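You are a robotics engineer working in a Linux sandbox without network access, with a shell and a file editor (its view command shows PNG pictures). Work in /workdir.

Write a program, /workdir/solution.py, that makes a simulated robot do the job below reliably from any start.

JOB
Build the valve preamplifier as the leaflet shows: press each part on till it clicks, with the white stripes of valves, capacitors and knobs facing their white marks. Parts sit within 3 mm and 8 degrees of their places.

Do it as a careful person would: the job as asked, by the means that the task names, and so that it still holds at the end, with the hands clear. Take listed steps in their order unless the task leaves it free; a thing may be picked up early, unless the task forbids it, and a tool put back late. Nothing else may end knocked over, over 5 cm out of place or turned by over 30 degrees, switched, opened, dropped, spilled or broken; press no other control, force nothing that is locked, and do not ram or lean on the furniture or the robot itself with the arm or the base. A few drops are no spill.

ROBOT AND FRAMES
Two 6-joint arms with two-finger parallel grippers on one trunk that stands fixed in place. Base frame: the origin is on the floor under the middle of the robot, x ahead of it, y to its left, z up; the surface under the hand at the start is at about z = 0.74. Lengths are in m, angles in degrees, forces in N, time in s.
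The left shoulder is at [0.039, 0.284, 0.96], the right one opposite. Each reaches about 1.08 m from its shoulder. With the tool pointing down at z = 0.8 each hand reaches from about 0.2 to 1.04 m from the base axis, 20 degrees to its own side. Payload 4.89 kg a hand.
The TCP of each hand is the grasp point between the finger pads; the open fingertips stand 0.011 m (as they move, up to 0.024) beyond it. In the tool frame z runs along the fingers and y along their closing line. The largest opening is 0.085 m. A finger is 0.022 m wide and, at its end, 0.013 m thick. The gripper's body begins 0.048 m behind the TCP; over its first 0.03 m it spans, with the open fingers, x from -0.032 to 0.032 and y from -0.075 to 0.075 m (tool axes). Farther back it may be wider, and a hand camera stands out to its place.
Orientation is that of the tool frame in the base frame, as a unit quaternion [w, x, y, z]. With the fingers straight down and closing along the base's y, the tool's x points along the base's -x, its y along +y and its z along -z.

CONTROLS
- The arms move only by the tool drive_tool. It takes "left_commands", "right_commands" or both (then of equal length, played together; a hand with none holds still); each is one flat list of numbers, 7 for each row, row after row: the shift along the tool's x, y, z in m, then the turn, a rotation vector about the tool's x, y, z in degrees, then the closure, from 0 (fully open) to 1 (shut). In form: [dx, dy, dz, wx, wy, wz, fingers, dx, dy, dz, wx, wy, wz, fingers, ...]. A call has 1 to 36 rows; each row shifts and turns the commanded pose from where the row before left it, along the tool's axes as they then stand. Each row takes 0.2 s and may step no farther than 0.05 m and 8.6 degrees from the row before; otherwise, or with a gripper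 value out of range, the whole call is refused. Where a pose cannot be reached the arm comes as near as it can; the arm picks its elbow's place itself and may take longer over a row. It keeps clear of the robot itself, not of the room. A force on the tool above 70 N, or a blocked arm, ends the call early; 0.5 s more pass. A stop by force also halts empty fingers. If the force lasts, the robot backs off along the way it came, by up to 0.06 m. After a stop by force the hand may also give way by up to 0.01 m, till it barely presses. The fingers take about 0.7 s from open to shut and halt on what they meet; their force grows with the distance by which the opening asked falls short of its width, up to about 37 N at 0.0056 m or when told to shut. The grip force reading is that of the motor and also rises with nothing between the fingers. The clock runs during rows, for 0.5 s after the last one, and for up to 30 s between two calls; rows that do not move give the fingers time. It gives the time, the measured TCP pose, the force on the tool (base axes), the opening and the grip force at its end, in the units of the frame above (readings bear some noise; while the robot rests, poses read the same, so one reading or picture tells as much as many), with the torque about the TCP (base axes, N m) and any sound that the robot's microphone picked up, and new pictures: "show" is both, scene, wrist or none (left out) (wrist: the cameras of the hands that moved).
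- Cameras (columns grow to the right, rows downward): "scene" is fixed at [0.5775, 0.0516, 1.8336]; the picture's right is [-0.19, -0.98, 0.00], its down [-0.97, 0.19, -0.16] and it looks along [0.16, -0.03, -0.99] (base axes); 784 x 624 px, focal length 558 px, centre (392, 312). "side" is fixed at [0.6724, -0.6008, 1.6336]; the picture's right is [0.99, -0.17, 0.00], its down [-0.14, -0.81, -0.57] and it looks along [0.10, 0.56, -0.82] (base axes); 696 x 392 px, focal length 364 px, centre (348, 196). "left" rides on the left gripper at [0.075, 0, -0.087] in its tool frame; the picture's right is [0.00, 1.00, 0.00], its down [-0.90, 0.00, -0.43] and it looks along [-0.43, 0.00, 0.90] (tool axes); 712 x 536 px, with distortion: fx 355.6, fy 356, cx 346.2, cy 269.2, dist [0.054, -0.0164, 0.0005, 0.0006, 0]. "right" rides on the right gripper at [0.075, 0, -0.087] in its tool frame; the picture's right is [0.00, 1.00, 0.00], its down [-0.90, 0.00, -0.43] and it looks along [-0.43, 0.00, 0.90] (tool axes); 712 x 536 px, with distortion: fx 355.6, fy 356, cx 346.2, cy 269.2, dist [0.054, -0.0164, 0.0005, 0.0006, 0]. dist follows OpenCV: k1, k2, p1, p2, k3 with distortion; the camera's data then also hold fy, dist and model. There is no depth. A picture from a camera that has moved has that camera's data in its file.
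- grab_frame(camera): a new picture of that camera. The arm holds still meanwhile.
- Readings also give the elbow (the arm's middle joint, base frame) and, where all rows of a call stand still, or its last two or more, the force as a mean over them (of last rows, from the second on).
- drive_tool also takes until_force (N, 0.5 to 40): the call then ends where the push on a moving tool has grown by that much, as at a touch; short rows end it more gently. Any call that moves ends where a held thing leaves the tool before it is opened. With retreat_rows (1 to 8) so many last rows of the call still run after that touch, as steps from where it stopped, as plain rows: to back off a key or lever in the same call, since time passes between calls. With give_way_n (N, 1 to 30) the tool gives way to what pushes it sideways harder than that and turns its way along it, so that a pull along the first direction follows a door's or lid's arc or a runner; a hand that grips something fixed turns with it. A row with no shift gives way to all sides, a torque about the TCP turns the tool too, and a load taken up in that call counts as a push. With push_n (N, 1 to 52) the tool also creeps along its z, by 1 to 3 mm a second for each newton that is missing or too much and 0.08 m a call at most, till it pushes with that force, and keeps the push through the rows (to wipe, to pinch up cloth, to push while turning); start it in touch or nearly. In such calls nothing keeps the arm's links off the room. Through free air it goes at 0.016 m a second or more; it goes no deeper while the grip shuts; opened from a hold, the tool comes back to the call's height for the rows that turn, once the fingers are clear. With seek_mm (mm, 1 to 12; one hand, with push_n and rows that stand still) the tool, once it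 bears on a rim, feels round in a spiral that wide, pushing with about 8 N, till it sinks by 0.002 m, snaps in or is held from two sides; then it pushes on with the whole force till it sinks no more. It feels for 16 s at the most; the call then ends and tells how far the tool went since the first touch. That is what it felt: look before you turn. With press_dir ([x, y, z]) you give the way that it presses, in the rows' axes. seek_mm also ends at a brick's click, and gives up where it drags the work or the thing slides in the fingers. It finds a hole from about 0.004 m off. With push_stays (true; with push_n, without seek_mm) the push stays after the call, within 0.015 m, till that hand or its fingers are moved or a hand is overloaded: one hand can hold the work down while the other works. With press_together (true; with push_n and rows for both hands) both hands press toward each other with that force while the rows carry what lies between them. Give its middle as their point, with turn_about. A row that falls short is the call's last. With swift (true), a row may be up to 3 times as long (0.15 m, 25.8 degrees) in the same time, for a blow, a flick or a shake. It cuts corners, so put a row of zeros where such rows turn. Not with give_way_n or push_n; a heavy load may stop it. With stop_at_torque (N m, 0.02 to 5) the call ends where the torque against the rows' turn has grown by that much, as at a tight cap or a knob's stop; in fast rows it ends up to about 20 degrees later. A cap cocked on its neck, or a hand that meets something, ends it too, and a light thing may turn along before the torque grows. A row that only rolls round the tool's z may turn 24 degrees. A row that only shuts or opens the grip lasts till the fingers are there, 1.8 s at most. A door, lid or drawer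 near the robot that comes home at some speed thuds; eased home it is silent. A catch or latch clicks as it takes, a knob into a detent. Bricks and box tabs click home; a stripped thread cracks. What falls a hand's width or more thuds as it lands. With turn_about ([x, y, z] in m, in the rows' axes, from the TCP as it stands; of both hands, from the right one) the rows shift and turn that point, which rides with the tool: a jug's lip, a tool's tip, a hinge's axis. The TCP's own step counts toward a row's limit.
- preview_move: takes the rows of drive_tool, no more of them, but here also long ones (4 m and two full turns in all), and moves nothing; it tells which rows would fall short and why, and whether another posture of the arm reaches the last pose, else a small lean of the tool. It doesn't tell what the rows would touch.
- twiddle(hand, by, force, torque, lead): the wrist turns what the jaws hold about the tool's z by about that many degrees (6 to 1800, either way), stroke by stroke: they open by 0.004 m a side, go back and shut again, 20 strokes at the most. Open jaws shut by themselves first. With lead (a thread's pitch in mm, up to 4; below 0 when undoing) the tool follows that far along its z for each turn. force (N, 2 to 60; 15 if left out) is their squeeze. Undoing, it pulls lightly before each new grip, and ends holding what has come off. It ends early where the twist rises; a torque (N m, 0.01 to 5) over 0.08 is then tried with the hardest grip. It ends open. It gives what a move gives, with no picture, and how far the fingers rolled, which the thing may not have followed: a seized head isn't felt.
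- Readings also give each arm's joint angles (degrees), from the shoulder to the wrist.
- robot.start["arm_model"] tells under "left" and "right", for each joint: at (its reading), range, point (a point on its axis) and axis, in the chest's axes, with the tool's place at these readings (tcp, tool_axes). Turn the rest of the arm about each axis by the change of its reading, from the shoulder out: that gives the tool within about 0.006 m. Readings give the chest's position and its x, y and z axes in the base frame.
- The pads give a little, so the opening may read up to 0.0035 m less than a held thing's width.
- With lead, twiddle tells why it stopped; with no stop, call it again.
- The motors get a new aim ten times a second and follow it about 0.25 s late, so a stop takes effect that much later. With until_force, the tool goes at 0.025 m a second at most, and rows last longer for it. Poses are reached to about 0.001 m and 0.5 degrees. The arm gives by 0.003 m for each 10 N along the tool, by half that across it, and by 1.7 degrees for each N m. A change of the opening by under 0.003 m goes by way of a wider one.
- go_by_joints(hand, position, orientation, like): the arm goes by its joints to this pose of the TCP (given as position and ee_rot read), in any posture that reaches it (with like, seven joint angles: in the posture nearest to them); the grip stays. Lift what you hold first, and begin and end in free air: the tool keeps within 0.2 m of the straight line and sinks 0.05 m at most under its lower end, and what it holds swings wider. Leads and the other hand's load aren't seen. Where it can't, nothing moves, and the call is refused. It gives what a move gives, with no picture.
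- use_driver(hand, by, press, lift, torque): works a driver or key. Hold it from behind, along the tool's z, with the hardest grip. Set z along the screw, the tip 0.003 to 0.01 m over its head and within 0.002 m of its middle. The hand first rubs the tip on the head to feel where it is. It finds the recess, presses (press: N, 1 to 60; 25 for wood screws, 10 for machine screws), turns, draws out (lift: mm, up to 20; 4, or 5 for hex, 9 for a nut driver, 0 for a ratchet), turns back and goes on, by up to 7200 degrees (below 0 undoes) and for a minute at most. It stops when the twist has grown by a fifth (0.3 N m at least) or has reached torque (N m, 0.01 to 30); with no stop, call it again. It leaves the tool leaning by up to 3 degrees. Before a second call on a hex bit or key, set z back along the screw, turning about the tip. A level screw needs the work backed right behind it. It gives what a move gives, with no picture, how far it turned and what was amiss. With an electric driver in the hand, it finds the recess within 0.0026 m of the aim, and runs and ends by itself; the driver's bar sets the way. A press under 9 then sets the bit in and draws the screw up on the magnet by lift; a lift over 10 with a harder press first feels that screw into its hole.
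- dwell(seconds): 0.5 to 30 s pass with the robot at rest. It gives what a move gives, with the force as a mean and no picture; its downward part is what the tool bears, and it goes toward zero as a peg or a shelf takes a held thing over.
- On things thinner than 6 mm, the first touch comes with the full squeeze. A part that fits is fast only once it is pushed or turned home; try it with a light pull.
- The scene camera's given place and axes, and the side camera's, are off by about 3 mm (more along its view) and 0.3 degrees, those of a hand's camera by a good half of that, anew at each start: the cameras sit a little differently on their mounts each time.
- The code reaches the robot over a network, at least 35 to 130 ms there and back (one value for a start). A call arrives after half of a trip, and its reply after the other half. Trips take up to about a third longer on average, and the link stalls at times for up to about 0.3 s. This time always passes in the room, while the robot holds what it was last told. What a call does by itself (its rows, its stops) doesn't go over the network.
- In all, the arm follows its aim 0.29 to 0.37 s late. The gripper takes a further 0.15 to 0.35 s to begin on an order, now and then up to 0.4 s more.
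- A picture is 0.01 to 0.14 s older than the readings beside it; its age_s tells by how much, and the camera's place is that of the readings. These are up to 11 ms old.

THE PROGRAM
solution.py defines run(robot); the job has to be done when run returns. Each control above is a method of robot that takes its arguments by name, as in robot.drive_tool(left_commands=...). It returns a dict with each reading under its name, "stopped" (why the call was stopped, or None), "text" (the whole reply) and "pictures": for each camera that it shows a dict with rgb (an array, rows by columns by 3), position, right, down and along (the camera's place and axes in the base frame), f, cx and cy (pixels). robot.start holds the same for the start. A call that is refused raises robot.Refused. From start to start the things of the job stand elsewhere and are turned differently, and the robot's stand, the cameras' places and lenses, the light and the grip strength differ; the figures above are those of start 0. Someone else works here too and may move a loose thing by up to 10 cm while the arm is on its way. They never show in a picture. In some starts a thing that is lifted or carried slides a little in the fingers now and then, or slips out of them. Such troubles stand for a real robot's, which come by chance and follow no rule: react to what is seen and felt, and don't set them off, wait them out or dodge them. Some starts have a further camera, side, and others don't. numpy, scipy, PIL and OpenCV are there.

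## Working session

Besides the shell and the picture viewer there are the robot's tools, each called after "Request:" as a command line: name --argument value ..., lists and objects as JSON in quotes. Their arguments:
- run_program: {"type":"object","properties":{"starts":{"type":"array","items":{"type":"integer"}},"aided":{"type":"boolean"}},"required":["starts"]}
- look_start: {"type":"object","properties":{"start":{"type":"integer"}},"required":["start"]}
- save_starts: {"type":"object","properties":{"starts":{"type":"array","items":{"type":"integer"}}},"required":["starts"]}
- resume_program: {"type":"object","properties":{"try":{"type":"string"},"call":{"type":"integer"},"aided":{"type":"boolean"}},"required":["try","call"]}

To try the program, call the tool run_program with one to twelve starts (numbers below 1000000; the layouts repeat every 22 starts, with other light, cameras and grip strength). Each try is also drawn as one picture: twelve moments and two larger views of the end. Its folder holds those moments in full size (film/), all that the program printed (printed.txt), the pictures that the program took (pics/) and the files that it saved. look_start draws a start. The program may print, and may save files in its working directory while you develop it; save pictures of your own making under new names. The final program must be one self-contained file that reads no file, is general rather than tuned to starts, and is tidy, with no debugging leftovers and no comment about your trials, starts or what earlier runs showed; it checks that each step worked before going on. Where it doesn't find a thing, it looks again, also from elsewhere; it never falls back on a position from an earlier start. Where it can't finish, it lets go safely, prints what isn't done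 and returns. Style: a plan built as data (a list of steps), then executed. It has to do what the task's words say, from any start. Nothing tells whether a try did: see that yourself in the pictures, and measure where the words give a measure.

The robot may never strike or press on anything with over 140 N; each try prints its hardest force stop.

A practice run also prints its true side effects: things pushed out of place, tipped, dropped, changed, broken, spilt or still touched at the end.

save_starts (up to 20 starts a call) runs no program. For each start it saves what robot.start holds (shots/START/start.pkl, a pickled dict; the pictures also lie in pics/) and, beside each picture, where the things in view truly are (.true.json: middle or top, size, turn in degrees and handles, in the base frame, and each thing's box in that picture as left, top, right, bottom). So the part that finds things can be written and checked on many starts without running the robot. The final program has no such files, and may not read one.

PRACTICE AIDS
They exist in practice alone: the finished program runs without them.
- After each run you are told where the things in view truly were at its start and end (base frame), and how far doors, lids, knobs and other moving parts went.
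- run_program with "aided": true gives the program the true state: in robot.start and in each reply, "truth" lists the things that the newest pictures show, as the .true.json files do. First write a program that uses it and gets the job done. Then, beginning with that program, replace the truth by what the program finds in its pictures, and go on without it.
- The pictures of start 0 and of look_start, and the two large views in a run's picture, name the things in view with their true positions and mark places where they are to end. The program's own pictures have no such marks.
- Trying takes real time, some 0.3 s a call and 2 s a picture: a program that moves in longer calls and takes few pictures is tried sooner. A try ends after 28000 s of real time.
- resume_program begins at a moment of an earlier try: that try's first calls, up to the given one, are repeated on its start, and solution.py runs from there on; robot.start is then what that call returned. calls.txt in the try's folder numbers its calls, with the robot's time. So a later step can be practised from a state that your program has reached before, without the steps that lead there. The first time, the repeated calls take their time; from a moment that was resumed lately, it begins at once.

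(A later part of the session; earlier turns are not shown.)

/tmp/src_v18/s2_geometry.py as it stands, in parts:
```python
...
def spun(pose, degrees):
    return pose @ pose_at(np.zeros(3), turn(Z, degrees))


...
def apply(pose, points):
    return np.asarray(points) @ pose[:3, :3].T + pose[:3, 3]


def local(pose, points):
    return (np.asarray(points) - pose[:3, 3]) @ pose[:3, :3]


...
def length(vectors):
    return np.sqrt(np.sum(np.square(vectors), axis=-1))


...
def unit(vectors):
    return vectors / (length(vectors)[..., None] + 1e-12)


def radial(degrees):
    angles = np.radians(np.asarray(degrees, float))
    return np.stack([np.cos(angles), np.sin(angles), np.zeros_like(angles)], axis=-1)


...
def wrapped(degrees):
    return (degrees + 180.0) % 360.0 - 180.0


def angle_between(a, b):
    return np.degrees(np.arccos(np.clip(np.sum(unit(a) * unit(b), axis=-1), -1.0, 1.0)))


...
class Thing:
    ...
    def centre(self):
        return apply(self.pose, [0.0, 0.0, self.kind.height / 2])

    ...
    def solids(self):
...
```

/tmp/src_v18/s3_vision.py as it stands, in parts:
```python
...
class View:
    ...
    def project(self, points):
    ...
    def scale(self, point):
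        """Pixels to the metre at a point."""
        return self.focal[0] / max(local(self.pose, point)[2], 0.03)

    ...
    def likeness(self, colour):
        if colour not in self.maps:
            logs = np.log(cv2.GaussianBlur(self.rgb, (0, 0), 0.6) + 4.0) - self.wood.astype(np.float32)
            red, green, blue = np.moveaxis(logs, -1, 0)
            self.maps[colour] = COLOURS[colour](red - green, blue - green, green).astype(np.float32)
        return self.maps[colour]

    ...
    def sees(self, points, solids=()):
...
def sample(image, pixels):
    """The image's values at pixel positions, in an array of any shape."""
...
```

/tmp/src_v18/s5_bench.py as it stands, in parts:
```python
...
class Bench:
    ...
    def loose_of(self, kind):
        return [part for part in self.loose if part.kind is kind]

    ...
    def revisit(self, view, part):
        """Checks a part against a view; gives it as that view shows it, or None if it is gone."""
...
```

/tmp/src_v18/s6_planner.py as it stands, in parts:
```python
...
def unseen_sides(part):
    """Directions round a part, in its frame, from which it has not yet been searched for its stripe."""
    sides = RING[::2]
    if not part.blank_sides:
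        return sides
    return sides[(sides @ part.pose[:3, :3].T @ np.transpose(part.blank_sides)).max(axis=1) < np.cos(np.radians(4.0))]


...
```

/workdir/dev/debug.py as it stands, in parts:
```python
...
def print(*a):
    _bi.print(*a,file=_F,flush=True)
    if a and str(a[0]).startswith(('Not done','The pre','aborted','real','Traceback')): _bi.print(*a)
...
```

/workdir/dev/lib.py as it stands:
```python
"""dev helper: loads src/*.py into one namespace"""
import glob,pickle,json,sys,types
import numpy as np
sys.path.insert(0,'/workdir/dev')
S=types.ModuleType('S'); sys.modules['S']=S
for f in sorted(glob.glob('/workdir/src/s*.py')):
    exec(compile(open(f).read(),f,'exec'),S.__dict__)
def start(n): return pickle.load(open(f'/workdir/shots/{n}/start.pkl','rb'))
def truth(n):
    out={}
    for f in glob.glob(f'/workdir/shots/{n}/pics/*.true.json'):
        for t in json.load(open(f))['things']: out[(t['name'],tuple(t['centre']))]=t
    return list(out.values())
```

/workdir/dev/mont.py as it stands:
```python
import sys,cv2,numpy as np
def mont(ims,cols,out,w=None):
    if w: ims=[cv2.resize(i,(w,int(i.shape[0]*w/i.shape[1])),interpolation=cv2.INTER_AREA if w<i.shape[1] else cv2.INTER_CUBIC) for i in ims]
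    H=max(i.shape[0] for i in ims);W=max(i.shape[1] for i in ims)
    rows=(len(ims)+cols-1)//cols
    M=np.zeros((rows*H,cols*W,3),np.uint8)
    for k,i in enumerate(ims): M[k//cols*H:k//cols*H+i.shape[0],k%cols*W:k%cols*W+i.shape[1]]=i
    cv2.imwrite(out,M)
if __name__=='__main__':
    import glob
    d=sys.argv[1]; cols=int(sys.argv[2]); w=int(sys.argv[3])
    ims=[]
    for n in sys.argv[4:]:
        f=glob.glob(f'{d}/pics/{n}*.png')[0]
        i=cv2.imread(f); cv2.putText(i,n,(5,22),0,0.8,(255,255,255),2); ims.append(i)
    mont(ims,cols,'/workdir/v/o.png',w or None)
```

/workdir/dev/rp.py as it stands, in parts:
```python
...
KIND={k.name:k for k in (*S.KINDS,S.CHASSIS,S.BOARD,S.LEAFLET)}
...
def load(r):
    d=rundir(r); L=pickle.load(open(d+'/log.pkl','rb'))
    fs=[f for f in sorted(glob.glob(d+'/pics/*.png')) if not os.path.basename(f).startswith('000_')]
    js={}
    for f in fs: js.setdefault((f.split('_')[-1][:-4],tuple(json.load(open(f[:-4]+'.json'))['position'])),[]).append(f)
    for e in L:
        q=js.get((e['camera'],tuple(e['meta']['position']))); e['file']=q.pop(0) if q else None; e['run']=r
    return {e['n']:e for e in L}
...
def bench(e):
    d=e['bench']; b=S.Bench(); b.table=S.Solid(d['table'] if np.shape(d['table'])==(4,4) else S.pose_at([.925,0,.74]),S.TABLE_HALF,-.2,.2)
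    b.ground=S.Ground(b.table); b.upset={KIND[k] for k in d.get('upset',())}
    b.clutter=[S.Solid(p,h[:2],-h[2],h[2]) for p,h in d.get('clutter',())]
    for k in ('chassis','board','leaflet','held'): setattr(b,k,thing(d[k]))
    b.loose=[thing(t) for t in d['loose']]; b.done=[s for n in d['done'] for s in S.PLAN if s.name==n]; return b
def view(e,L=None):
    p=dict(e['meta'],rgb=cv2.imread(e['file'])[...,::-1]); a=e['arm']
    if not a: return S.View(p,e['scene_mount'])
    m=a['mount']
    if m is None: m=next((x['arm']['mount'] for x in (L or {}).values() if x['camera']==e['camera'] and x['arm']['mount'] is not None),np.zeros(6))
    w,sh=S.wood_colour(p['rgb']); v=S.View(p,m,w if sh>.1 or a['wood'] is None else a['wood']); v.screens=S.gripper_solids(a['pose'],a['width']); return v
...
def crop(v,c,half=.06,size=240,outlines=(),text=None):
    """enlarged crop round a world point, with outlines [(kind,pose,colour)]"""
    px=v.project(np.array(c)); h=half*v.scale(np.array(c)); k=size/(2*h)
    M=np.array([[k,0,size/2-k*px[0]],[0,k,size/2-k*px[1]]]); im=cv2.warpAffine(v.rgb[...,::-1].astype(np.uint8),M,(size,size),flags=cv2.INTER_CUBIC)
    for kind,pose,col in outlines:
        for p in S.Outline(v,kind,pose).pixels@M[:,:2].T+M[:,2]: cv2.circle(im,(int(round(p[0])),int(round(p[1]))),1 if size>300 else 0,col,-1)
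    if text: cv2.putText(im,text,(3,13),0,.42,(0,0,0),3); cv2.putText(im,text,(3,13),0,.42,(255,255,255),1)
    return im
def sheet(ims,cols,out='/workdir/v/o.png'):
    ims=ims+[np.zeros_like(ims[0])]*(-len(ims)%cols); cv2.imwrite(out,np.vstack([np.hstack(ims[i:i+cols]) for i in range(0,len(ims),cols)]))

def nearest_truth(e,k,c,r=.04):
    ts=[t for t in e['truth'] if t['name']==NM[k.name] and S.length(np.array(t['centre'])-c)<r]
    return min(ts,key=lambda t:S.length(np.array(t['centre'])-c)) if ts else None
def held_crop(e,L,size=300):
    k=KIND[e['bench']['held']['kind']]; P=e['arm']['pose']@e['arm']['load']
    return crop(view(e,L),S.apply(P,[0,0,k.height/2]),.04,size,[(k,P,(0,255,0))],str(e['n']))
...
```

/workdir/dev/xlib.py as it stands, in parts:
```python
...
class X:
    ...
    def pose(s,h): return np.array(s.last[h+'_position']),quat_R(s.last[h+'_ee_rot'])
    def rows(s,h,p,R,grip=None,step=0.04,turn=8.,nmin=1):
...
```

```bash
cd /workdir; sed -n '/^def end_verdict/,$p' src/s3*; sed -n '/^def turn_in_hand/,$p' src/s4*; grep -n "cost\|seen\|Setback\|prepared" runs/026_start217/log.txt | cut -c1-170 | sed -n 1,40p; dev/dv <<'E'
from rp import *
L=load((26,217))
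ims=[]
for n,e in L.items():
    if not e['arm'] or not e['file'] or n>300: continue
    b=bench(e); 
    ps=[p for p in b.loose_of(S.CAPACITOR) if S.length(p.centre[:2]-[.757,.247])<.04]
    if not ps: continue
    p=ps[0]; v=view(e,L)
    if S.length(p.centre-v.eye)>.33 or not v.sees(p.centre[None])[0]: continue
    t=nearest_truth(e,S.CAPACITOR,p.centre); old=(p.knows_face,p.pose[:3,0].round(2))
    sh=b.revisit(v,p)
    print(n,e['by'][1],'d %.2f'%S.length(p.centre-v.eye),old,'->',p.knows_face,p.pose[:3,0].round(2),'axis',p.pose[:3,2].round(2),t and (t['centre'],t['yaw'],t['tilt']))
    im=crop(v,p.centre,.04,240,text=str(n))
    px=v.project(S.apply(p.pose,[[.0132,0,.002],[.0132,0,.04]])); h=.04*v.scale(p.centre)
    for x in (px-v.project(p.centre))*120/h+120: cv2.circle(im,tuple(int(i) for i in x),3,(0,255,0) if p.knows_face else (0,0,255),-1)
    ims.append(im)
for n,e in L.items():
    if 205<n<222 and e['bench']['held']: ims.append(held_crop(e,L,240))
sheet(ims,6)
E
```

```text
def end_verdict(view, kind, pose, solids):
    """Whether the pose has the part's top at the right end: True, False, or None if no end shows well."""
    if kind in (VALVE, SHIELD):
        return True
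    for height, normal, is_top in ((kind.height, Z, True), (0.0, -Z, False)):
        points = apply(pose, height * Z + np.pad(square_grid(0.007, 0.00175).reshape(-1, 2), ((0, 0), (0, 1))))
        seen, facing = view.sees(points, solids), unit(local(pose, view.eye) - height * Z) @ normal
        if seen.mean() < 0.6 or facing < max(0.3, 450.0 / view.scale(points[0])):
            continue
        if kind.pins:
            underside = sample(view.likeness('navy' if kind is CAPACITOR else 'dark'), view.project(points[seen])).mean()
            if abs(underside - 0.3) > 0.12:
                return bool(underside < 0.3) == is_top
        elif stripe_angle(view, kind, pose if is_top else flipped(kind, pose), solids)[0] is not None:
            return is_top
        elif facing > 0.6 and view.sees(apply(pose, height * Z + kind.half[0] * RING), solids).all():
            return not is_top
    return None


def pointer_slant(view, kind, pose):
    """The angle between a knob's x and its pointer, which lies nearly along it."""
    along, across = np.linspace(0.25 * kind.half[0], kind.half[0] - 0.0015, 24), np.linspace(-0.0035, 0.0035, 41)
    points = along[:, None, None] * X + across[:, None] * Y + (kind.height + 0.0004) * Z
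    values = sample(view.rgb, view.project(apply(pose, points)))[..., 1]
    weights = np.maximum(values - (0.4 * values.max(axis=1) + 0.6 * np.percentile(values, 25, axis=1))[:, None], 1e-6)
    middles, (inner, outer) = weights @ across / weights.sum(axis=1), np.triu_indices(len(along), 8)
    slope = np.median((middles[outer] - middles[inner]) / (along[outer] - along[inner]))
    return np.clip(np.degrees(slope), -15.0, 15.0)


def stripe_tracks(view, kind, pose):
    """Where a round part's white mark may show: radii, heights, its width, a picture in which it
    stands out, and the share of the track that may fail to show it."""
    radius, logs = kind.half[0], np.log(view.rgb + 12.0)
    if kind is VALVE:
        return [(np.full(8, radius + 0.0003), np.linspace(0.003, VALVE_BASE - 0.003, 8), 0.0046, logs[..., 1], 0.34)]
    if kind is CAPACITOR:
        without_gloss = (1.0 - view.likeness('bluish')) * (logs[..., 0] - view.wood[0] + 1.2).astype(np.float32)
        side = np.full(8, radius + 0.0007), np.linspace(0.004, kind.height - 0.004, 8), 0.0056, without_gloss, 0.34
        end = radius + np.linspace(-0.0004, 0.0028, 12), np.full(12, kind.height - 0.0007), 0.0056, 0.75 * logs.min(axis=2), 0.85
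        return [side, end] if pose[2, 2] > 0.98 else [side]
    return [(np.linspace(0.4 * radius, radius - 0.0015, 8), np.full(8, kind.height + 0.0004), 0.0025, logs[..., 1], 0.34)]


def stripe_angle(view, kind, pose, solids):
    """By how much a round part's pose must spin to face its stripe, or None; and the directions seen to be blank."""
    eye, angles = local(pose, view.eye), np.arange(0.0, 360.0, 1.5)
    blank = np.zeros(len(angles), bool)
    for radii, heights, width, picture, misses in stripe_tracks(view, kind, pose):
        is_on_top = heights[0] == heights[-1]
        lateral = np.array([-0.5 * width - 0.0016, -0.25 * width, 0.0, 0.25 * width, 0.5 * width + 0.0016])
        around = radial(angles[:, None, None] + np.degrees(lateral / radii[:, None]))
        points = around * radii[:, None, None] + heights[:, None, None] * Z
        facing = np.sum(unit(eye - points) * (Z if is_on_top else around), axis=-1)
        world = apply(pose, points)
        pixels = view.project(world)
        seen = np.all(view.sees(world, solids) & (facing > (0.3 if kind in KNOBS else 0.4 if is_on_top else 0.12)), axis=2)
        seen &= length(pixels[:, :, 3] - pixels[:, :, 1]) > 1.0
        values = sample(picture, pixels)
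        contrast = values[..., 1:4].mean(axis=2) - values[..., [0, 4]].max(axis=2)
        count = seen.sum(axis=1)
        ordered = np.sort(np.where(seen, contrast, np.inf), axis=1)
        score = np.where(count >= 3, ordered[np.arange(len(angles)), (misses * count).astype(int)], 0.0)
        peak, offsets = np.argmax(score), np.arange(-12, 13)
        if score[peak] > 0.3:
            weights = np.maximum(score[(peak + offsets) % len(angles)] - 0.3 * score[peak], 0.0)
            angle = angles[peak] + 1.5 * (weights @ offsets) / weights.sum()
            return angle + (0.0 if kind.pins else pointer_slant(view, kind, spun(pose, angle))), []
        if not is_on_top:
            blank |= (count >= 4) & (np.median(facing[..., 2], axis=1) > 0.45)
    return None, list(radial(angles[blank]) @ pose[:3, :3].T)
def turn_in_hand(view, kind, pose):
    """By how much a held knob has turned from this pose, as far as its pointer shows; it may also hang lower."""
    slides = [pose @ pose_at(-drop * Z) for drop in np.arange(-0.003, 0.018, 0.001)]
    nearest = max(slides, key=lambda slide: match(view, kind, Outline(view, kind, slide))[0])
    freedom = np.vstack([pose[:3, :3] * [0.0007, 0.0007, 0.002], np.zeros((3, 3))])
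    score, shown = snap_to_edges(view, kind, nearest, freedom, ranges=(8, 6, 4, 3, 2))
    angle = stripe_angle(view, kind, shown, [])[0] if score > FOUND else None
    return 0.0 if angle is None else wrapped(angle)
1:  3     6   seen 14 missing []
4: 52   170 prepared; unknown: []
5: 52   170 valve V2: capacitor[0.918, -0.01, 0.753]L right tilt 84 h 16 w 53 to [0.889, -0.565, 0.753]L cost 18.3
7: 72   245 valve V2: valve[0.652, 0.154, 0.786] right tilt 0 h 50 w 30 seat cost 0.5
11: 87   298 valve V1: valve[0.677, 0.282, 0.786] left tilt 15 h 50 w 30 seat cost 0.7
16:103   339 valve V3: valve[0.919, 0.28, 0.786] left tilt 30 h 29 w 30 to [0.758, 0.345, 0.751] cost 4.4
18:115   371 valve V3: valve[0.759, 0.345, 0.786] right tilt 45 h 48 w 30 seat cost 0.9
22:131   412 shield V2: shield[0.777, -0.492, 0.774] right tilt 0 h 62 w 44 seat cost 0.1
27:145   443 shield V1: shield[0.896, -0.453, 0.774] right tilt 0 h 62 w 44 seat cost 0.1
31:161   477 shield V3: shield[0.729, -0.377, 0.774] right tilt 0 h 62 w 44 seat cost 0.1
35:173   506 transformer INPUT: green transformer[0.872, 0.173, 0.785] left tilt 15 h 44 w 37 seat cost 0.5
39:189   544 transformer OUTPUT: yellow transformer[0.941, -0.238, 0.78] right tilt 0 h 45 w 37 seat cost 1.1
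44:204   595 left capacitor: capacitor[0.754, 0.247, 0.753]L right tilt 60 h 34 w 26 seat cost 3.1
69:Setback: left capacitor did not click
72:287   864 left capacitor: capacitor[0.874, -0.565, 0.753]L right tilt 45 h 38 w 26 to [0.722, 0.164, 0.756] cost 6.1
74:301   898 left capacitor: capacitor[0.721, 0.164, 0.777] right tilt 0 h 35 w 26 seat cost 0.1
78:316   933 right capacitor: capacitor[0.754, 0.247, 0.753]L left tilt 60 h 34 w 26 to [0.722, 0.166, 0.756] cost 6.0
80:329   964 right capacitor: capacitor[0.721, 0.166, 0.777] right tilt 15 h 34 w 26 seat cost 0.1
84:346  1009 knob BASS: red knob[0.685, -0.459, 0.75] right tilt 0 h 32 w 26 seat cost 0.5
88:363  1043 knob TREBLE: red knob[0.989, -0.338, 0.75] right tilt 15 h 32 w 26 seat cost 0.6
92:380  1075 knob GAIN: black knob[0.654, -0.17, 0.75] right tilt 0 h 32 w 34 seat cost 0.7
96:397  1114 knob LEVEL: black knob[0.811, -0.379, 0.75] right tilt 0 h 32 w 34 seat cost 0.6
18 inspect d 0.23 (False, array([ 0.,  0., -1.])) -> False [ 0.  0. -1.] axis [-0.99 -0.14 -0.  ] ([0.759, 0.247, 0.754], -83.0, 90)
20 inspect d 0.22 (False, array([ 0.,  0., -1.])) -> False [ 0.  0. -1.] axis [-0.99 -0.12 -0.  ] ([0.759, 0.247, 0.754], -83.0, 90)
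24 inspect d 0.25 (False, array([ 0.,  0., -1.])) -> False [ 0.  0. -1.] axis [-0.99 -0.13 -0.  ] ([0.759, 0.247, 0.754], -83.0, 90)
26 inspect d 0.29 (False, array([ 0.,  0., -1.])) -> True [ 0.01 -0.11  0.99] axis [-0.99 -0.13 -0.  ] ([0.759, 0.247, 0.754], -83.0, 90)
37 inspect d 0.25 (True, array([ 0.01, -0.11,  0.99])) -> True [ 0.01 -0.11  0.99] axis [-0.99 -0.13 -0.  ] ([0.759, 0.247, 0.754], -83.0, 90)
74 approach d 0.28 (True, array([ 0.01, -0.11,  0.99])) -> True [ 0.01 -0.11  0.99] axis [-0.99 -0.13 -0.  ] ([0.759, 0.247, 0.754], -83.0, 90)
90 approach d 0.28 (True, array([ 0.01, -0.11,  0.99])) -> True [ 0.01 -0.11  0.99] axis [-0.99 -0.13 -0.  ] ([0.759, 0.247, 0.754], -83.0, 90)
110 deliver d 0.26 (True, array([ 0.01, -0.11,  0.99])) -> True [ 0.01 -0.11  0.99] axis [-0.99 -0.13 -0.  ] ([0.759, 0.247, 0.754], -83.0, 90)
206 approach d 0.23 (True, array([ 0.01, -0.11,  0.99])) -> True [ 0.01 -0.11  0.99] axis [-0.99 -0.12 -0.  ] ([0.759, 0.247, 0.754], -83.0, 90)
282 inspect d 0.21 (False, array([ 0.01, -0.11,  0.99])) -> False [ 0.01 -0.11  0.99] axis [-0.99 -0.13 -0.  ] ([0.759, 0.247, 0.753], -83.0, 90)
284 inspect d 0.21 (False, array([ 0.01, -0.11,  0.99])) -> False [ 0.01 -0.11  0.99] axis [-0.99 -0.12 -0.  ] ([0.759, 0.247, 0.753], -83.0, 90)
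287 inspect d 0.25 (False, array([ 0.01, -0.11,  0.99])) -> True [-0.11  0.94 -0.31] axis [-0.99 -0.12 -0.  ] ([0.759, 0.247, 0.753], -83.0, 90)
296 deliver d 0.28 (True, array([-0.11,  0.94, -0.31])) -> True [-0.11  0.94 -0.31] axis [-0.99 -0.12 -0.  ] ([0.759, 0.247, 0.753], -83.0, 90)
```

View /workdir/v/o.png

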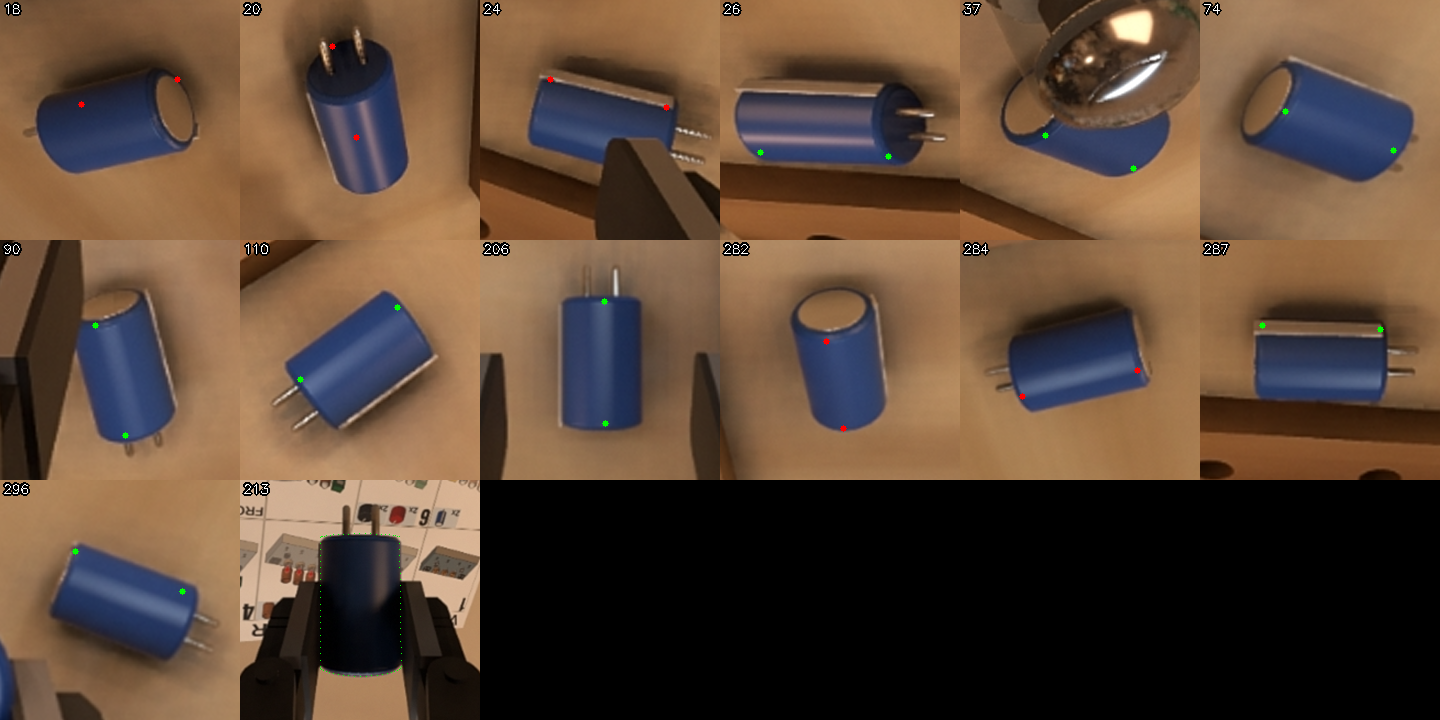

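```bash
cd /workdir; (dev/dv t_stripe.py 0 > /tmp/a.txt & dev/dv t_stripe.py 1 > /tmp/b.txt; wait; cat /tmp/a.txt /tmp/b.txt)
```

```text
931
848
```

```bash
cd /workdir; dev/dv t_stripe2.py; cat > dev/t_gloss.py <<'E'
"""raw colours across the best stripe candidates of capacitors: true stripes against gloss"""
from rp import *
C=[c for c in pickle.load(open('/tmp/stripes.pkl','rb')) if c['kind']=='capacitor' and c['ref'] is not None]
k=S.CAPACITOR; rows=[]; last=None
for c in sorted(C,key=lambda c:(c['r'],c['n'])):
    e=c['e']
    if last!=(c['r'],c['n']):
        b=bench(e); v=view(e); last=(c['r'],c['n'])
        if b.held and e['arm']['load'] is not None: v.screens+=S.Thing(b.held.kind,e['arm']['pose']@e['arm']['load']).solids()
    p=min(b.loose_of(k),key=lambda p:S.length(p.centre-c['centre'])); sol=b.solids(p,b.board); pose=c['pose']
    angles=np.arange(0,360,1.5); w=.0056; r=.0139; H=np.linspace(.004,.038,8); eye=S.local(pose,v.eye)
    lat=np.array([-.5*w-.0016,-.25*w,0,.25*w,.5*w+.0016]); around=S.radial(angles[:,None,None]+np.degrees(lat/r)*np.ones((8,1)))
    pts=around*r+H[:,None,None]*S.Z; facing=np.sum(S.unit(eye-pts)*around,axis=-1); W=S.apply(pose,pts); px=v.project(W)
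    seen=np.all(v.sees(W,sol)&(facing>.12),axis=2)&(S.length(px[:,:,3]-px[:,:,1])>1)
    logs=S.sample(np.log(v.rgb+12).astype(np.float32),px)-v.wood.astype(np.float32); gate=1-S.sample(v.likeness('bluish'),px)
    err=S.angle_between(S.radial(angles)@pose[:3,:3].T,c['ref'])
    rows.append(dict(r=c['r'],n=c['n'],seen=seen,logs=logs.astype(np.float32),gate=gate,err=err,facing=facing[...,2],lying=c['t']['tilt']>20,crop=c['crop'],nread=c['nread']))
pickle.dump(rows,open('/tmp/gloss.pkl','wb')); print(len(rows))
E
dev/dv t_gloss.py
```

```text
valve up 229 good peak pct [0.3  0.35 0.51 1.02] err pct [0.6 1.7 4.7]
capacitor up 163 good peak pct [0.31 0.34 0.46 0.76] err pct [0.6 2.7 7. ]
   (26, 220) 27 err 139 peak 0.32 facing 0.63 count 12 track 2 dist 0.16 share 1.00 nread 6 [3.43 3.36 3.3  3.24 2.91]
capacitor lying 121 good peak pct [0.3  0.32 0.35 0.7 ] err pct [0.  4.4 9.2]
   (18, 156) 34 err 3 peak 0.38 facing 0.35 count 8 track 1 dist 0.22 share 1.00 nread 3 [0.87 1.27 1.3  1.29 0.  ]
   (18, 160) 28 err 0 peak 0.40 facing 0.37 count 8 track 1 dist 0.26 share 0.74 nread 4 [0.83 1.37 1.42 1.42 0.  ]
   (18, 160) 292 err 2 peak 0.38 facing 0.49 count 8 track 1 dist 0.23 share 1.00 nread 2 [0.94 1.27 1.37 1.38 0.03]
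   (18, 162) 29 err 0 peak 0.34 facing 0.57 count 8 track 1 dist 0.25 share 1.00 nread 1 [0.06 0.7  0.68 0.66 0.32]
   (18, 164) 28 err 20 peak 0.56 facing 0.42 count 4 track 1 dist 0.19 share 0.78 nread 2 [0.   0.36 1.23 1.17 0.5 ]
   (18, 164) 32 err 0 peak 0.47 facing 0.46 count 8 track 1 dist 0.25 share 1.00 nread 1 [0.06 0.53 0.56 0.57 0.  ]
   (19, 155) 289 err 0 peak 0.33 facing 0.49 count 8 track 1 dist 0.25 share 1.00 nread 1 [0.03 0.71 0.67 0.62 0.26]
   (22, 165) 190 err 11 peak 0.41 facing 0.43 count 8 track 1 dist 0.24 share 1.00 nread 2 [0.   1.21 1.22 1.13 0.79]
   (22, 167) 172 err 1 peak 0.47 facing 0.45 count 8 track 1 dist 0.26 share 1.00 nread 3 [0.48 0.93 0.99 1.   0.26]
   (22, 167) 197 err 5 peak 0.44 facing 0.56 count 3 track 1 dist 0.29 share 0.60 nread 3 [0.31 0.3  0.28 0.28 0.23]
   (22, 173) 169 err 0 peak 0.36 facing 0.57 count 8 track 1 dist 0.26 share 1.00 nread 1 [0.28 1.02 0.96 0.9  0.59]
   (24, 182) 37 err 6 peak 0.44 facing 0.49 count 8 track 1 dist 0.24 share 0.88 nread 2 [0.55 0.95 1.01 1.03 0.07]
   (24, 191) 18 err 0 peak 0.34 facing 0.45 count 8 track 1 dist 0.21 share 1.00 nread 1 [0.   1.29 1.28 1.18 0.9 ]
   (24, 195) 123 err 3 peak 0.35 facing 0.45 count 8 track 1 dist 0.29 share 1.00 nread 3 [0.04 1.1  1.07 0.99 0.65]
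   (24, 195) 153 err 1 peak 0.37 facing 0.30 count 6 track 1 dist 0.26 share 1.00 nread 3 [0.78 1.11 1.13 1.13 0.  ]
   (24, 199) 20 err 0 peak 0.40 facing 0.44 count 8 track 1 dist 0.21 share 1.00 nread 1 [0.64 1.07 1.15 1.16 0.11]
   (24, 199) 40 err 0 peak 0.33 facing 0.49 count 8 track 1 dist 0.25 share 1.00 nread 1 [0.02 0.45 0.46 0.43 0.13]
   (24, 199) 232 err 0 peak 0.35 facing 0.47 count 8 track 1 dist 0.25 share 1.00 nread 1 [0.1  0.81 0.79 0.73 0.42]
   (26, 217) 26 err 0 peak 0.32 facing 0.38 count 8 track 1 dist 0.29 share 1.00 nread 1 [0.38 0.66 0.77 0.72 0.  ]
   (26, 219) 24 err 18 peak 0.42 facing 0.53 count 8 track 1 dist 0.29 share 1.00 nread 2 [0.68 1.24 1.24 1.22 0.7 ]
   (26, 221) 299 err 0 peak 0.42 facing 0.48 count 8 track 1 dist 0.21 share 1.00 nread 1 [0.2  1.22 1.16 1.05 0.73]
   (18, 155) 20 err 0 peak 0.36 facing 0.44 count 8 track 1 dist 0.21 share 1.00 nread 1 [0.73 1.12 1.21 1.22 0.15]
   (18, 155) 235 err 0 peak 0.34 facing 0.48 count 8 track 1 dist 0.25 share 1.00 nread 1 [0.09 0.84 0.81 0.73 0.45]
   (18, 163) 30 err 0 peak 0.46 facing 0.49 count 8 track 1 dist 0.21 share 1.00 nread 1 [0.   1.19 1.2  1.18 0.52]
   (22, 170) 37 err 0 peak 0.32 facing 0.58 count 8 track 1 dist 0.20 share 1.00 nread 1 [-0.01  0.33  0.35  0.39  0.  ]
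   (22, 170) 68 err 1 peak 0.45 facing 0.47 count 8 track 1 dist 0.25 share 1.00 nread 3 [0.53 0.95 1.06 1.06 0.33]
   (22, 170) 84 err 2 peak 0.39 facing 0.49 count 8 track 1 dist 0.29 share 1.00 nread 3 [0.54 0.97 1.07 1.07 0.37]
   (22, 170) 113 err 6 peak 0.44 facing 0.74 count 8 track 1 dist 0.30 share 1.00 nread 4 [0.2  0.96 1.   1.05 0.  ]
   (22, 170) 140 err 0 peak 0.33 facing 0.44 count 8 track 1 dist 0.30 share 1.00 nread 4 [0.52 0.81 0.9  0.92 0.48]
   (22, 177) 38 err 0 peak 0.30 facing 0.47 count 8 track 1 dist 0.25 share 1.00 nread 1 [0.05 0.45 0.45 0.4  0.09]
   (24, 196) 311 err 0 peak 0.40 facing 0.48 count 8 track 1 dist 0.24 share 1.00 nread 1 [1.07 1.41 1.52 1.53 0.53]
   (24, 200) 107 err 0 peak 0.41 facing 0.51 count 8 track 1 dist 0.25 share 1.00 nread 1 [0.34 0.71 0.77 0.8  0.02]
   (26, 210) 70 err 1 peak 0.31 facing 0.53 count 4 track 1 dist 0.26 share 0.58 nread 4 [0.77 1.54 1.58 1.57 0.  ]
   (26, 214) 76 err 2 peak 0.41 facing 0.49 count 8 track 1 dist 0.25 share 1.00 nread 2 [0.6  0.97 1.07 1.09 0.28]
   (26, 216) 22 err 0 peak 0.49 facing 0.49 count 8 track 1 dist 0.25 share 1.00 nread 1 [0.47 0.92 0.98 1.   0.19]
   (26, 218) 63 err 0 peak 0.32 facing 0.59 count 8 track 1 dist 0.25 share 1.00 nread 1 [0.26 0.59 0.64 0.73 0.2 ]
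   (26, 222) 121 err 0 peak 0.47 facing 0.41 count 8 track 1 dist 0.22 share 1.00 nread 2 [0.74 1.28 1.4  1.41 0.8 ]
545
```

```bash
cd /workdir; dev/dv <<'E'
from rp import *
R=pickle.load(open('/tmp/gloss.pkl','rb'))
def score(c,values):
    seen=c['seen']; contrast=values[...,1:4].mean(axis=2)-values[...,[0,4]].max(axis=2); count=seen.sum(axis=1)
    o=np.sort(np.where(seen,contrast,np.inf),axis=1); return np.where(count>=3,o[np.arange(240),(.34*count).astype(int)],0)
for c in R:
    if c['r']==(26,217) and c['n']==26: c['err']=S.np.abs(S.wrapped(np.arange(240)*1.5-np.argmin(c['err'])*1.5-0)); c['bad']=1
T=[];F=[]
for c in R:
    L=c['logs']; cur=score(c,c['gate']*(L[...,0]+1.2)); raw=score(c,L[...,0]); 
    for name,m,out in (('t',c['err']<8,T),('f',c['err']>30,F)):
        if c.get('bad'): m=c['err']<8 if name=='f' else c['err']<0
        if not m.any(): continue
        i=np.where(m,cur,-9).argmax()
        if cur[i]>(.3 if name=='t' else .08):
            s=c['seen'][i]; x=np.median(L[i][s],axis=0)
            out.append((c['r'],c['n'],c['lying'],cur[i],raw[i],(x[1:4,2]-x[1:4,1]).mean(),(x[1:4,0]-x[1:4,1]).mean(),x[1:4,0].mean(),np.sort(x[[0,4],0]),np.sort(x[[0,4],2]-x[[0,4],1]),np.median(c['facing'][i])))
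print('false')
for f in sorted(F,key=lambda f:-f[3])[:22]: print(f[0],f[1],int(f[2]),'cur %.2f raw %.2f blue %.2f red %.2f level %.2f'%f[3:8],f[8].round(2),f[9].round(2),'%.2f'%f[10])
print('true',len(T))
for ly in (0,1):
    A=np.array([t[3:8] for t in T if t[2]==ly]); print(ly,len(A)); print(np.percentile(A,[0,2,10,50,90,98,100],axis=0).round(2))
for f in sorted(T,key=lambda f:-f[5])[:14]: print(f[0],f[1],int(f[2]),'cur %.2f raw %.2f blue %.2f red %.2f level %.2f'%f[3:8],f[8].round(2),f[9].round(2),'%.2f'%f[10])
E
```

```text
false
(26, 217) 26 1 cur 0.31 raw 0.33 blue 0.09 red -0.02 level -0.46 [-1.   -0.82] [-0.23  0.82] 0.38
(26, 219) 24 1 cur 0.27 raw -0.04 blue -0.00 red 0.03 level -0.55 [-0.83 -0.59] [-0.19  0.55] 0.37
true 206
0 88
[[ 0.43  0.43 -0.01 -0.15 -0.45]
 [ 0.57  0.47 -0.   -0.13 -0.41]
 [ 0.73  0.6   0.02 -0.1  -0.33]
 [ 0.9   0.82  0.07  0.   -0.16]
 [ 1.29  1.05  0.24  0.05  0.15]
 [ 1.33  1.12  0.26  0.07  0.17]
 [ 1.34  1.14  0.27  0.08  0.2 ]]
1 118
[[ 0.3  -0.22  0.02 -0.18 -0.84]
 [ 0.32 -0.1   0.04 -0.16 -0.72]
 [ 0.35  0.07  0.07 -0.14 -0.33]
 [ 0.65  0.49  0.18 -0.08 -0.06]
 [ 1.45  1.1   0.24 -0.01  0.27]
 [ 1.51  1.19  0.26  0.02  0.33]
 [ 1.55  1.29  0.26  0.03  0.38]]
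(22, 168) 233 0 cur 0.69 raw 0.62 blue 0.27 red -0.13 level -0.39 [-1.15 -0.99] [0.53 0.62] 0.28
(24, 200) 30 1 cur 1.29 raw 1.10 blue 0.26 red -0.16 level 0.14 [-1.14 -0.98] [0.62 0.86] 0.96
(24, 199) 200 0 cur 0.81 raw 0.77 blue 0.26 red -0.12 level -0.27 [-1.13 -1.02] [0.6  0.69] 0.28
(18, 157) 185 1 cur 1.41 raw 1.19 blue 0.26 red -0.13 level 0.22 [-1.07 -0.98] [0.75 0.78] 0.92
(24, 182) 242 1 cur 1.36 raw 0.70 blue 0.26 red -0.11 level 0.16 [-0.78 -0.61] [0.48 0.65] 0.45
(26, 210) 28 1 cur 1.51 raw 0.73 blue 0.26 red -0.13 level 0.32 [-1.01 -0.59] [0.71 0.81] 0.99
(18, 155) 202 0 cur 0.82 raw 0.70 blue 0.26 red -0.12 level -0.27 [-1.16 -1.  ] [0.57 0.7 ] 0.28
(18, 156) 32 1 cur 1.18 raw 1.06 blue 0.26 red -0.11 level 0.06 [-1.2  -1.03] [0.57 0.83] 0.95
(19, 155) 259 0 cur 0.81 raw 0.65 blue 0.25 red -0.12 level -0.27 [-1.14 -0.94] [0.53 0.68] 0.27
(22, 165) 27 1 cur 1.19 raw 1.06 blue 0.25 red -0.15 level -0.00 [-1.11 -1.07] [0.5  0.84] 0.79
(22, 174) 284 0 cur 0.83 raw 0.73 blue 0.25 red -0.15 level -0.27 [-1.16 -0.98] [0.54 0.63] 0.29
(26, 221) 269 0 cur 0.80 raw 0.69 blue 0.25 red -0.12 level -0.29 [-1.16 -0.95] [0.53 0.65] 0.29
(22, 166) 22 1 cur 0.61 raw 0.57 blue 0.25 red -0.14 level 0.30 [-0.49 -0.31] [0.21 0.52] 0.37
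(24, 182) 32 1 cur 1.44 raw 0.62 blue 0.25 red -0.14 level 0.25 [-0.89 -0.36] [0.56 0.59] 0.96
```

```bash
cd /workdir; dev/dv <<'E'
from rp import *
L=load((26,217)); e=L[26]; b=bench(e); v=view(e,L)
p=[p for p in b.loose_of(S.CAPACITOR) if S.length(p.centre[:2]-[.757,.247])<.04][0]
print('eye',v.eye,'part',p.pose.round(3),p.seen_from,p.knows_top,p.knows_stance)
sa=S.stripe_angle
def f(view,kind,pose,sol):
    o=sa(view,kind,pose,sol); print('stripe',o[0],'pose',pose.round(3),'dir',o[0] is not None and S.spun(pose,o[0])[:3,0].round(2),'part.pose',p.pose.round(3)); 
    global P; P=(pose,o[0]); return o
S.stripe_angle=f
b.revisit(v,p)
im=crop(v,p.centre,.04,480,[(S.CAPACITOR,P[0],(0,255,0))])
q=S.spun(*P); px=v.project(S.apply(q,[[.0139,0,.004],[.0139,0,.038]])); h=.04*v.scale(p.centre)
for x in (px-v.project(p.centre))*240/h+240: cv2.circle(im,tuple(int(i) for i in x),4,(0,0,255),-1)
sheet([im],1)
E
```

```text
eye [0.88939075 0.45505407 0.90592755] part [[ 0.     0.128 -0.992  0.774]
 [ 0.    -0.992 -0.128  0.251]
 [-1.     0.    -0.     0.753]
 [ 0.     0.     0.     1.   ]] 0.21682285630649906 True True
stripe 173.47156148631163 pose [[ 0.     0.104 -0.995  0.771]
 [ 0.    -0.995 -0.104  0.244]
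 [-1.     0.    -0.     0.753]
 [ 0.     0.     0.     1.   ]] dir [ 0.01 -0.11  0.99] part.pose [[ 0.     0.128 -0.992  0.774]
 [ 0.    -0.992 -0.128  0.25 ]
 [-1.     0.    -0.     0.753]
 [ 0.     0.     0.     1.   ]]
```

View /workdir/v/o.png

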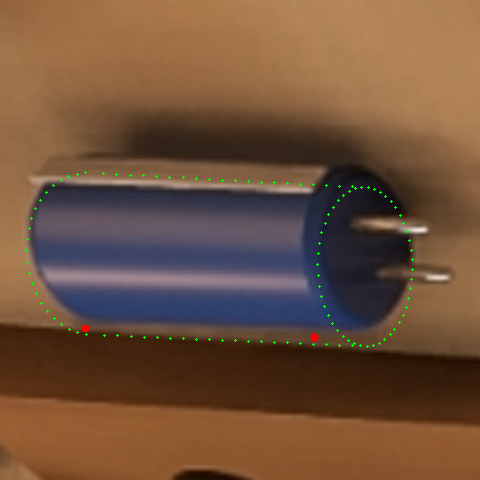

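```bash
cd /workdir; grep -n "^RING" src/*; sed -n '/^class Thing/,/^def solids_of/p' src/s2*; dev/dv <<'E'
from rp import *
import collections
C=pickle.load(open('/tmp/stripes.pkl','rb'))
G=collections.defaultdict(list)
for c in sorted(C,key=lambda c:(c['r'],c['n'])): G[c['r'],c['kind'],tuple(np.round(c['t']['centre'],2)),c['t']['yaw']].append(c)
for kn in ('capacitor','valve'):
    n=rej=0
    for key,g in G.items():
        if key[1]!=kn: continue
        p=S.Thing(KIND[kn],g[0]['pose']); 
        for c in g:
            p.blank_sides+=c['blank']
            if c['a'] is not None: p.pose=S.spun(c['pose'],c['a']); p.knows_face=True; last=c
            if p.knows_face:
                n+=1
                if np.all(S.unseen_sides(p)@S.X<np.cos(np.radians(17))):
                    rej+=1; p.knows_face=False
                    if kn=='capacitor': print(kn,c['r'],c['n'],'read at',last['n'],'err %.0f peak %.2f'%(last['err'],last['peak']),'lying',c['t']['tilt']>20,last['nread'])
    print(kn,n,rej)
E
```

```text
src/s3_vision.py:141:RING = radial(np.arange(0.0, 360.0, 7.5))
class Thing:
    kind: Kind
    pose: np.ndarray
    seen_from: float = np.inf      # distance of the nearest look at it
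    spread: np.ndarray = field(default_factory=lambda: 0.005 ** 2 * np.eye(2))     # covariance of its x and y
    certainty: float = 0.0         # by how much, in all, close looks have favoured its stance over any other
    knows_top: bool = False        # which end is its top
    knows_face: bool = False       # which way its stripe points
    blank_sides: list = field(default_factory=list)   # directions from which no stripe showed
    looks: list = field(default_factory=list)         # places from which it was inspected
    snags: list = field(default_factory=list)         # tool poses at which the hand failed to get hold of it
    setbacks: int = 0
    nudges: int = 0

    @property
    def centre(self):
        return apply(self.pose, [0.0, 0.0, self.kind.height / 2])

    @property
    def is_upright(self):
        return self.pose[2, 2] > 0.98

    @property
    def is_lying(self):
        return abs(self.pose[2, 2]) < 0.5

    @property
    def knows_stance(self):
        return self.certainty > 0.15

    @property
    def is_known(self):
        return self.seen_from < CLOSE and self.knows_stance and self.knows_top and self.knows_face

    def is_under(self, point):
        return np.all(np.abs(local(self.pose, point)[:2]) < self.kind.half)

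    def forget(self):
        """Doubts all but its rough place."""
        self.seen_from, self.spread, self.certainty = np.inf, 0.005 ** 2 * np.eye(2), 0.0
        self.knows_top, self.knows_face, self.blank_sides, self.looks = False, False, [], self.looks[-1:]

    def solids(self):
        kind = self.kind
        solids = [Solid(self.pose, kind.half, 0.0, kind.height, kind.is_round)]
        if kind.pins:
            solids.append(Solid(self.pose, [0.005 if kind is CAPACITOR else 0.009] * 2, -kind.pins, 0.0, True))
        if kind is CHASSIS:
            halves = {VALVE: (0.0195, 0.0195), INPUT: (0.023, 0.017), OUTPUT: (0.023, 0.017),
                      CAPACITOR: (0.0135, 0.0135), RED_KNOB: (0.004, 0.004), BLACK_KNOB: (0.004, 0.004)}
            solids += [Solid(self.pose @ pose_at([*step.seat[:2], 0.0]), halves[step.kind], DECK,
                             SOCKET_TOP, step.kind.is_round) for step in PLAN if step.kind in halves]
        return solids

    def skin(self, spacing=0.008):
        return np.vstack([solid.skin(spacing) for solid in self.solids()])


def solids_of(things):
capacitor (26, 217) 26 read at 26 err 0 peak 0.32 lying True 1
capacitor 425 1
valve 403 14
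```

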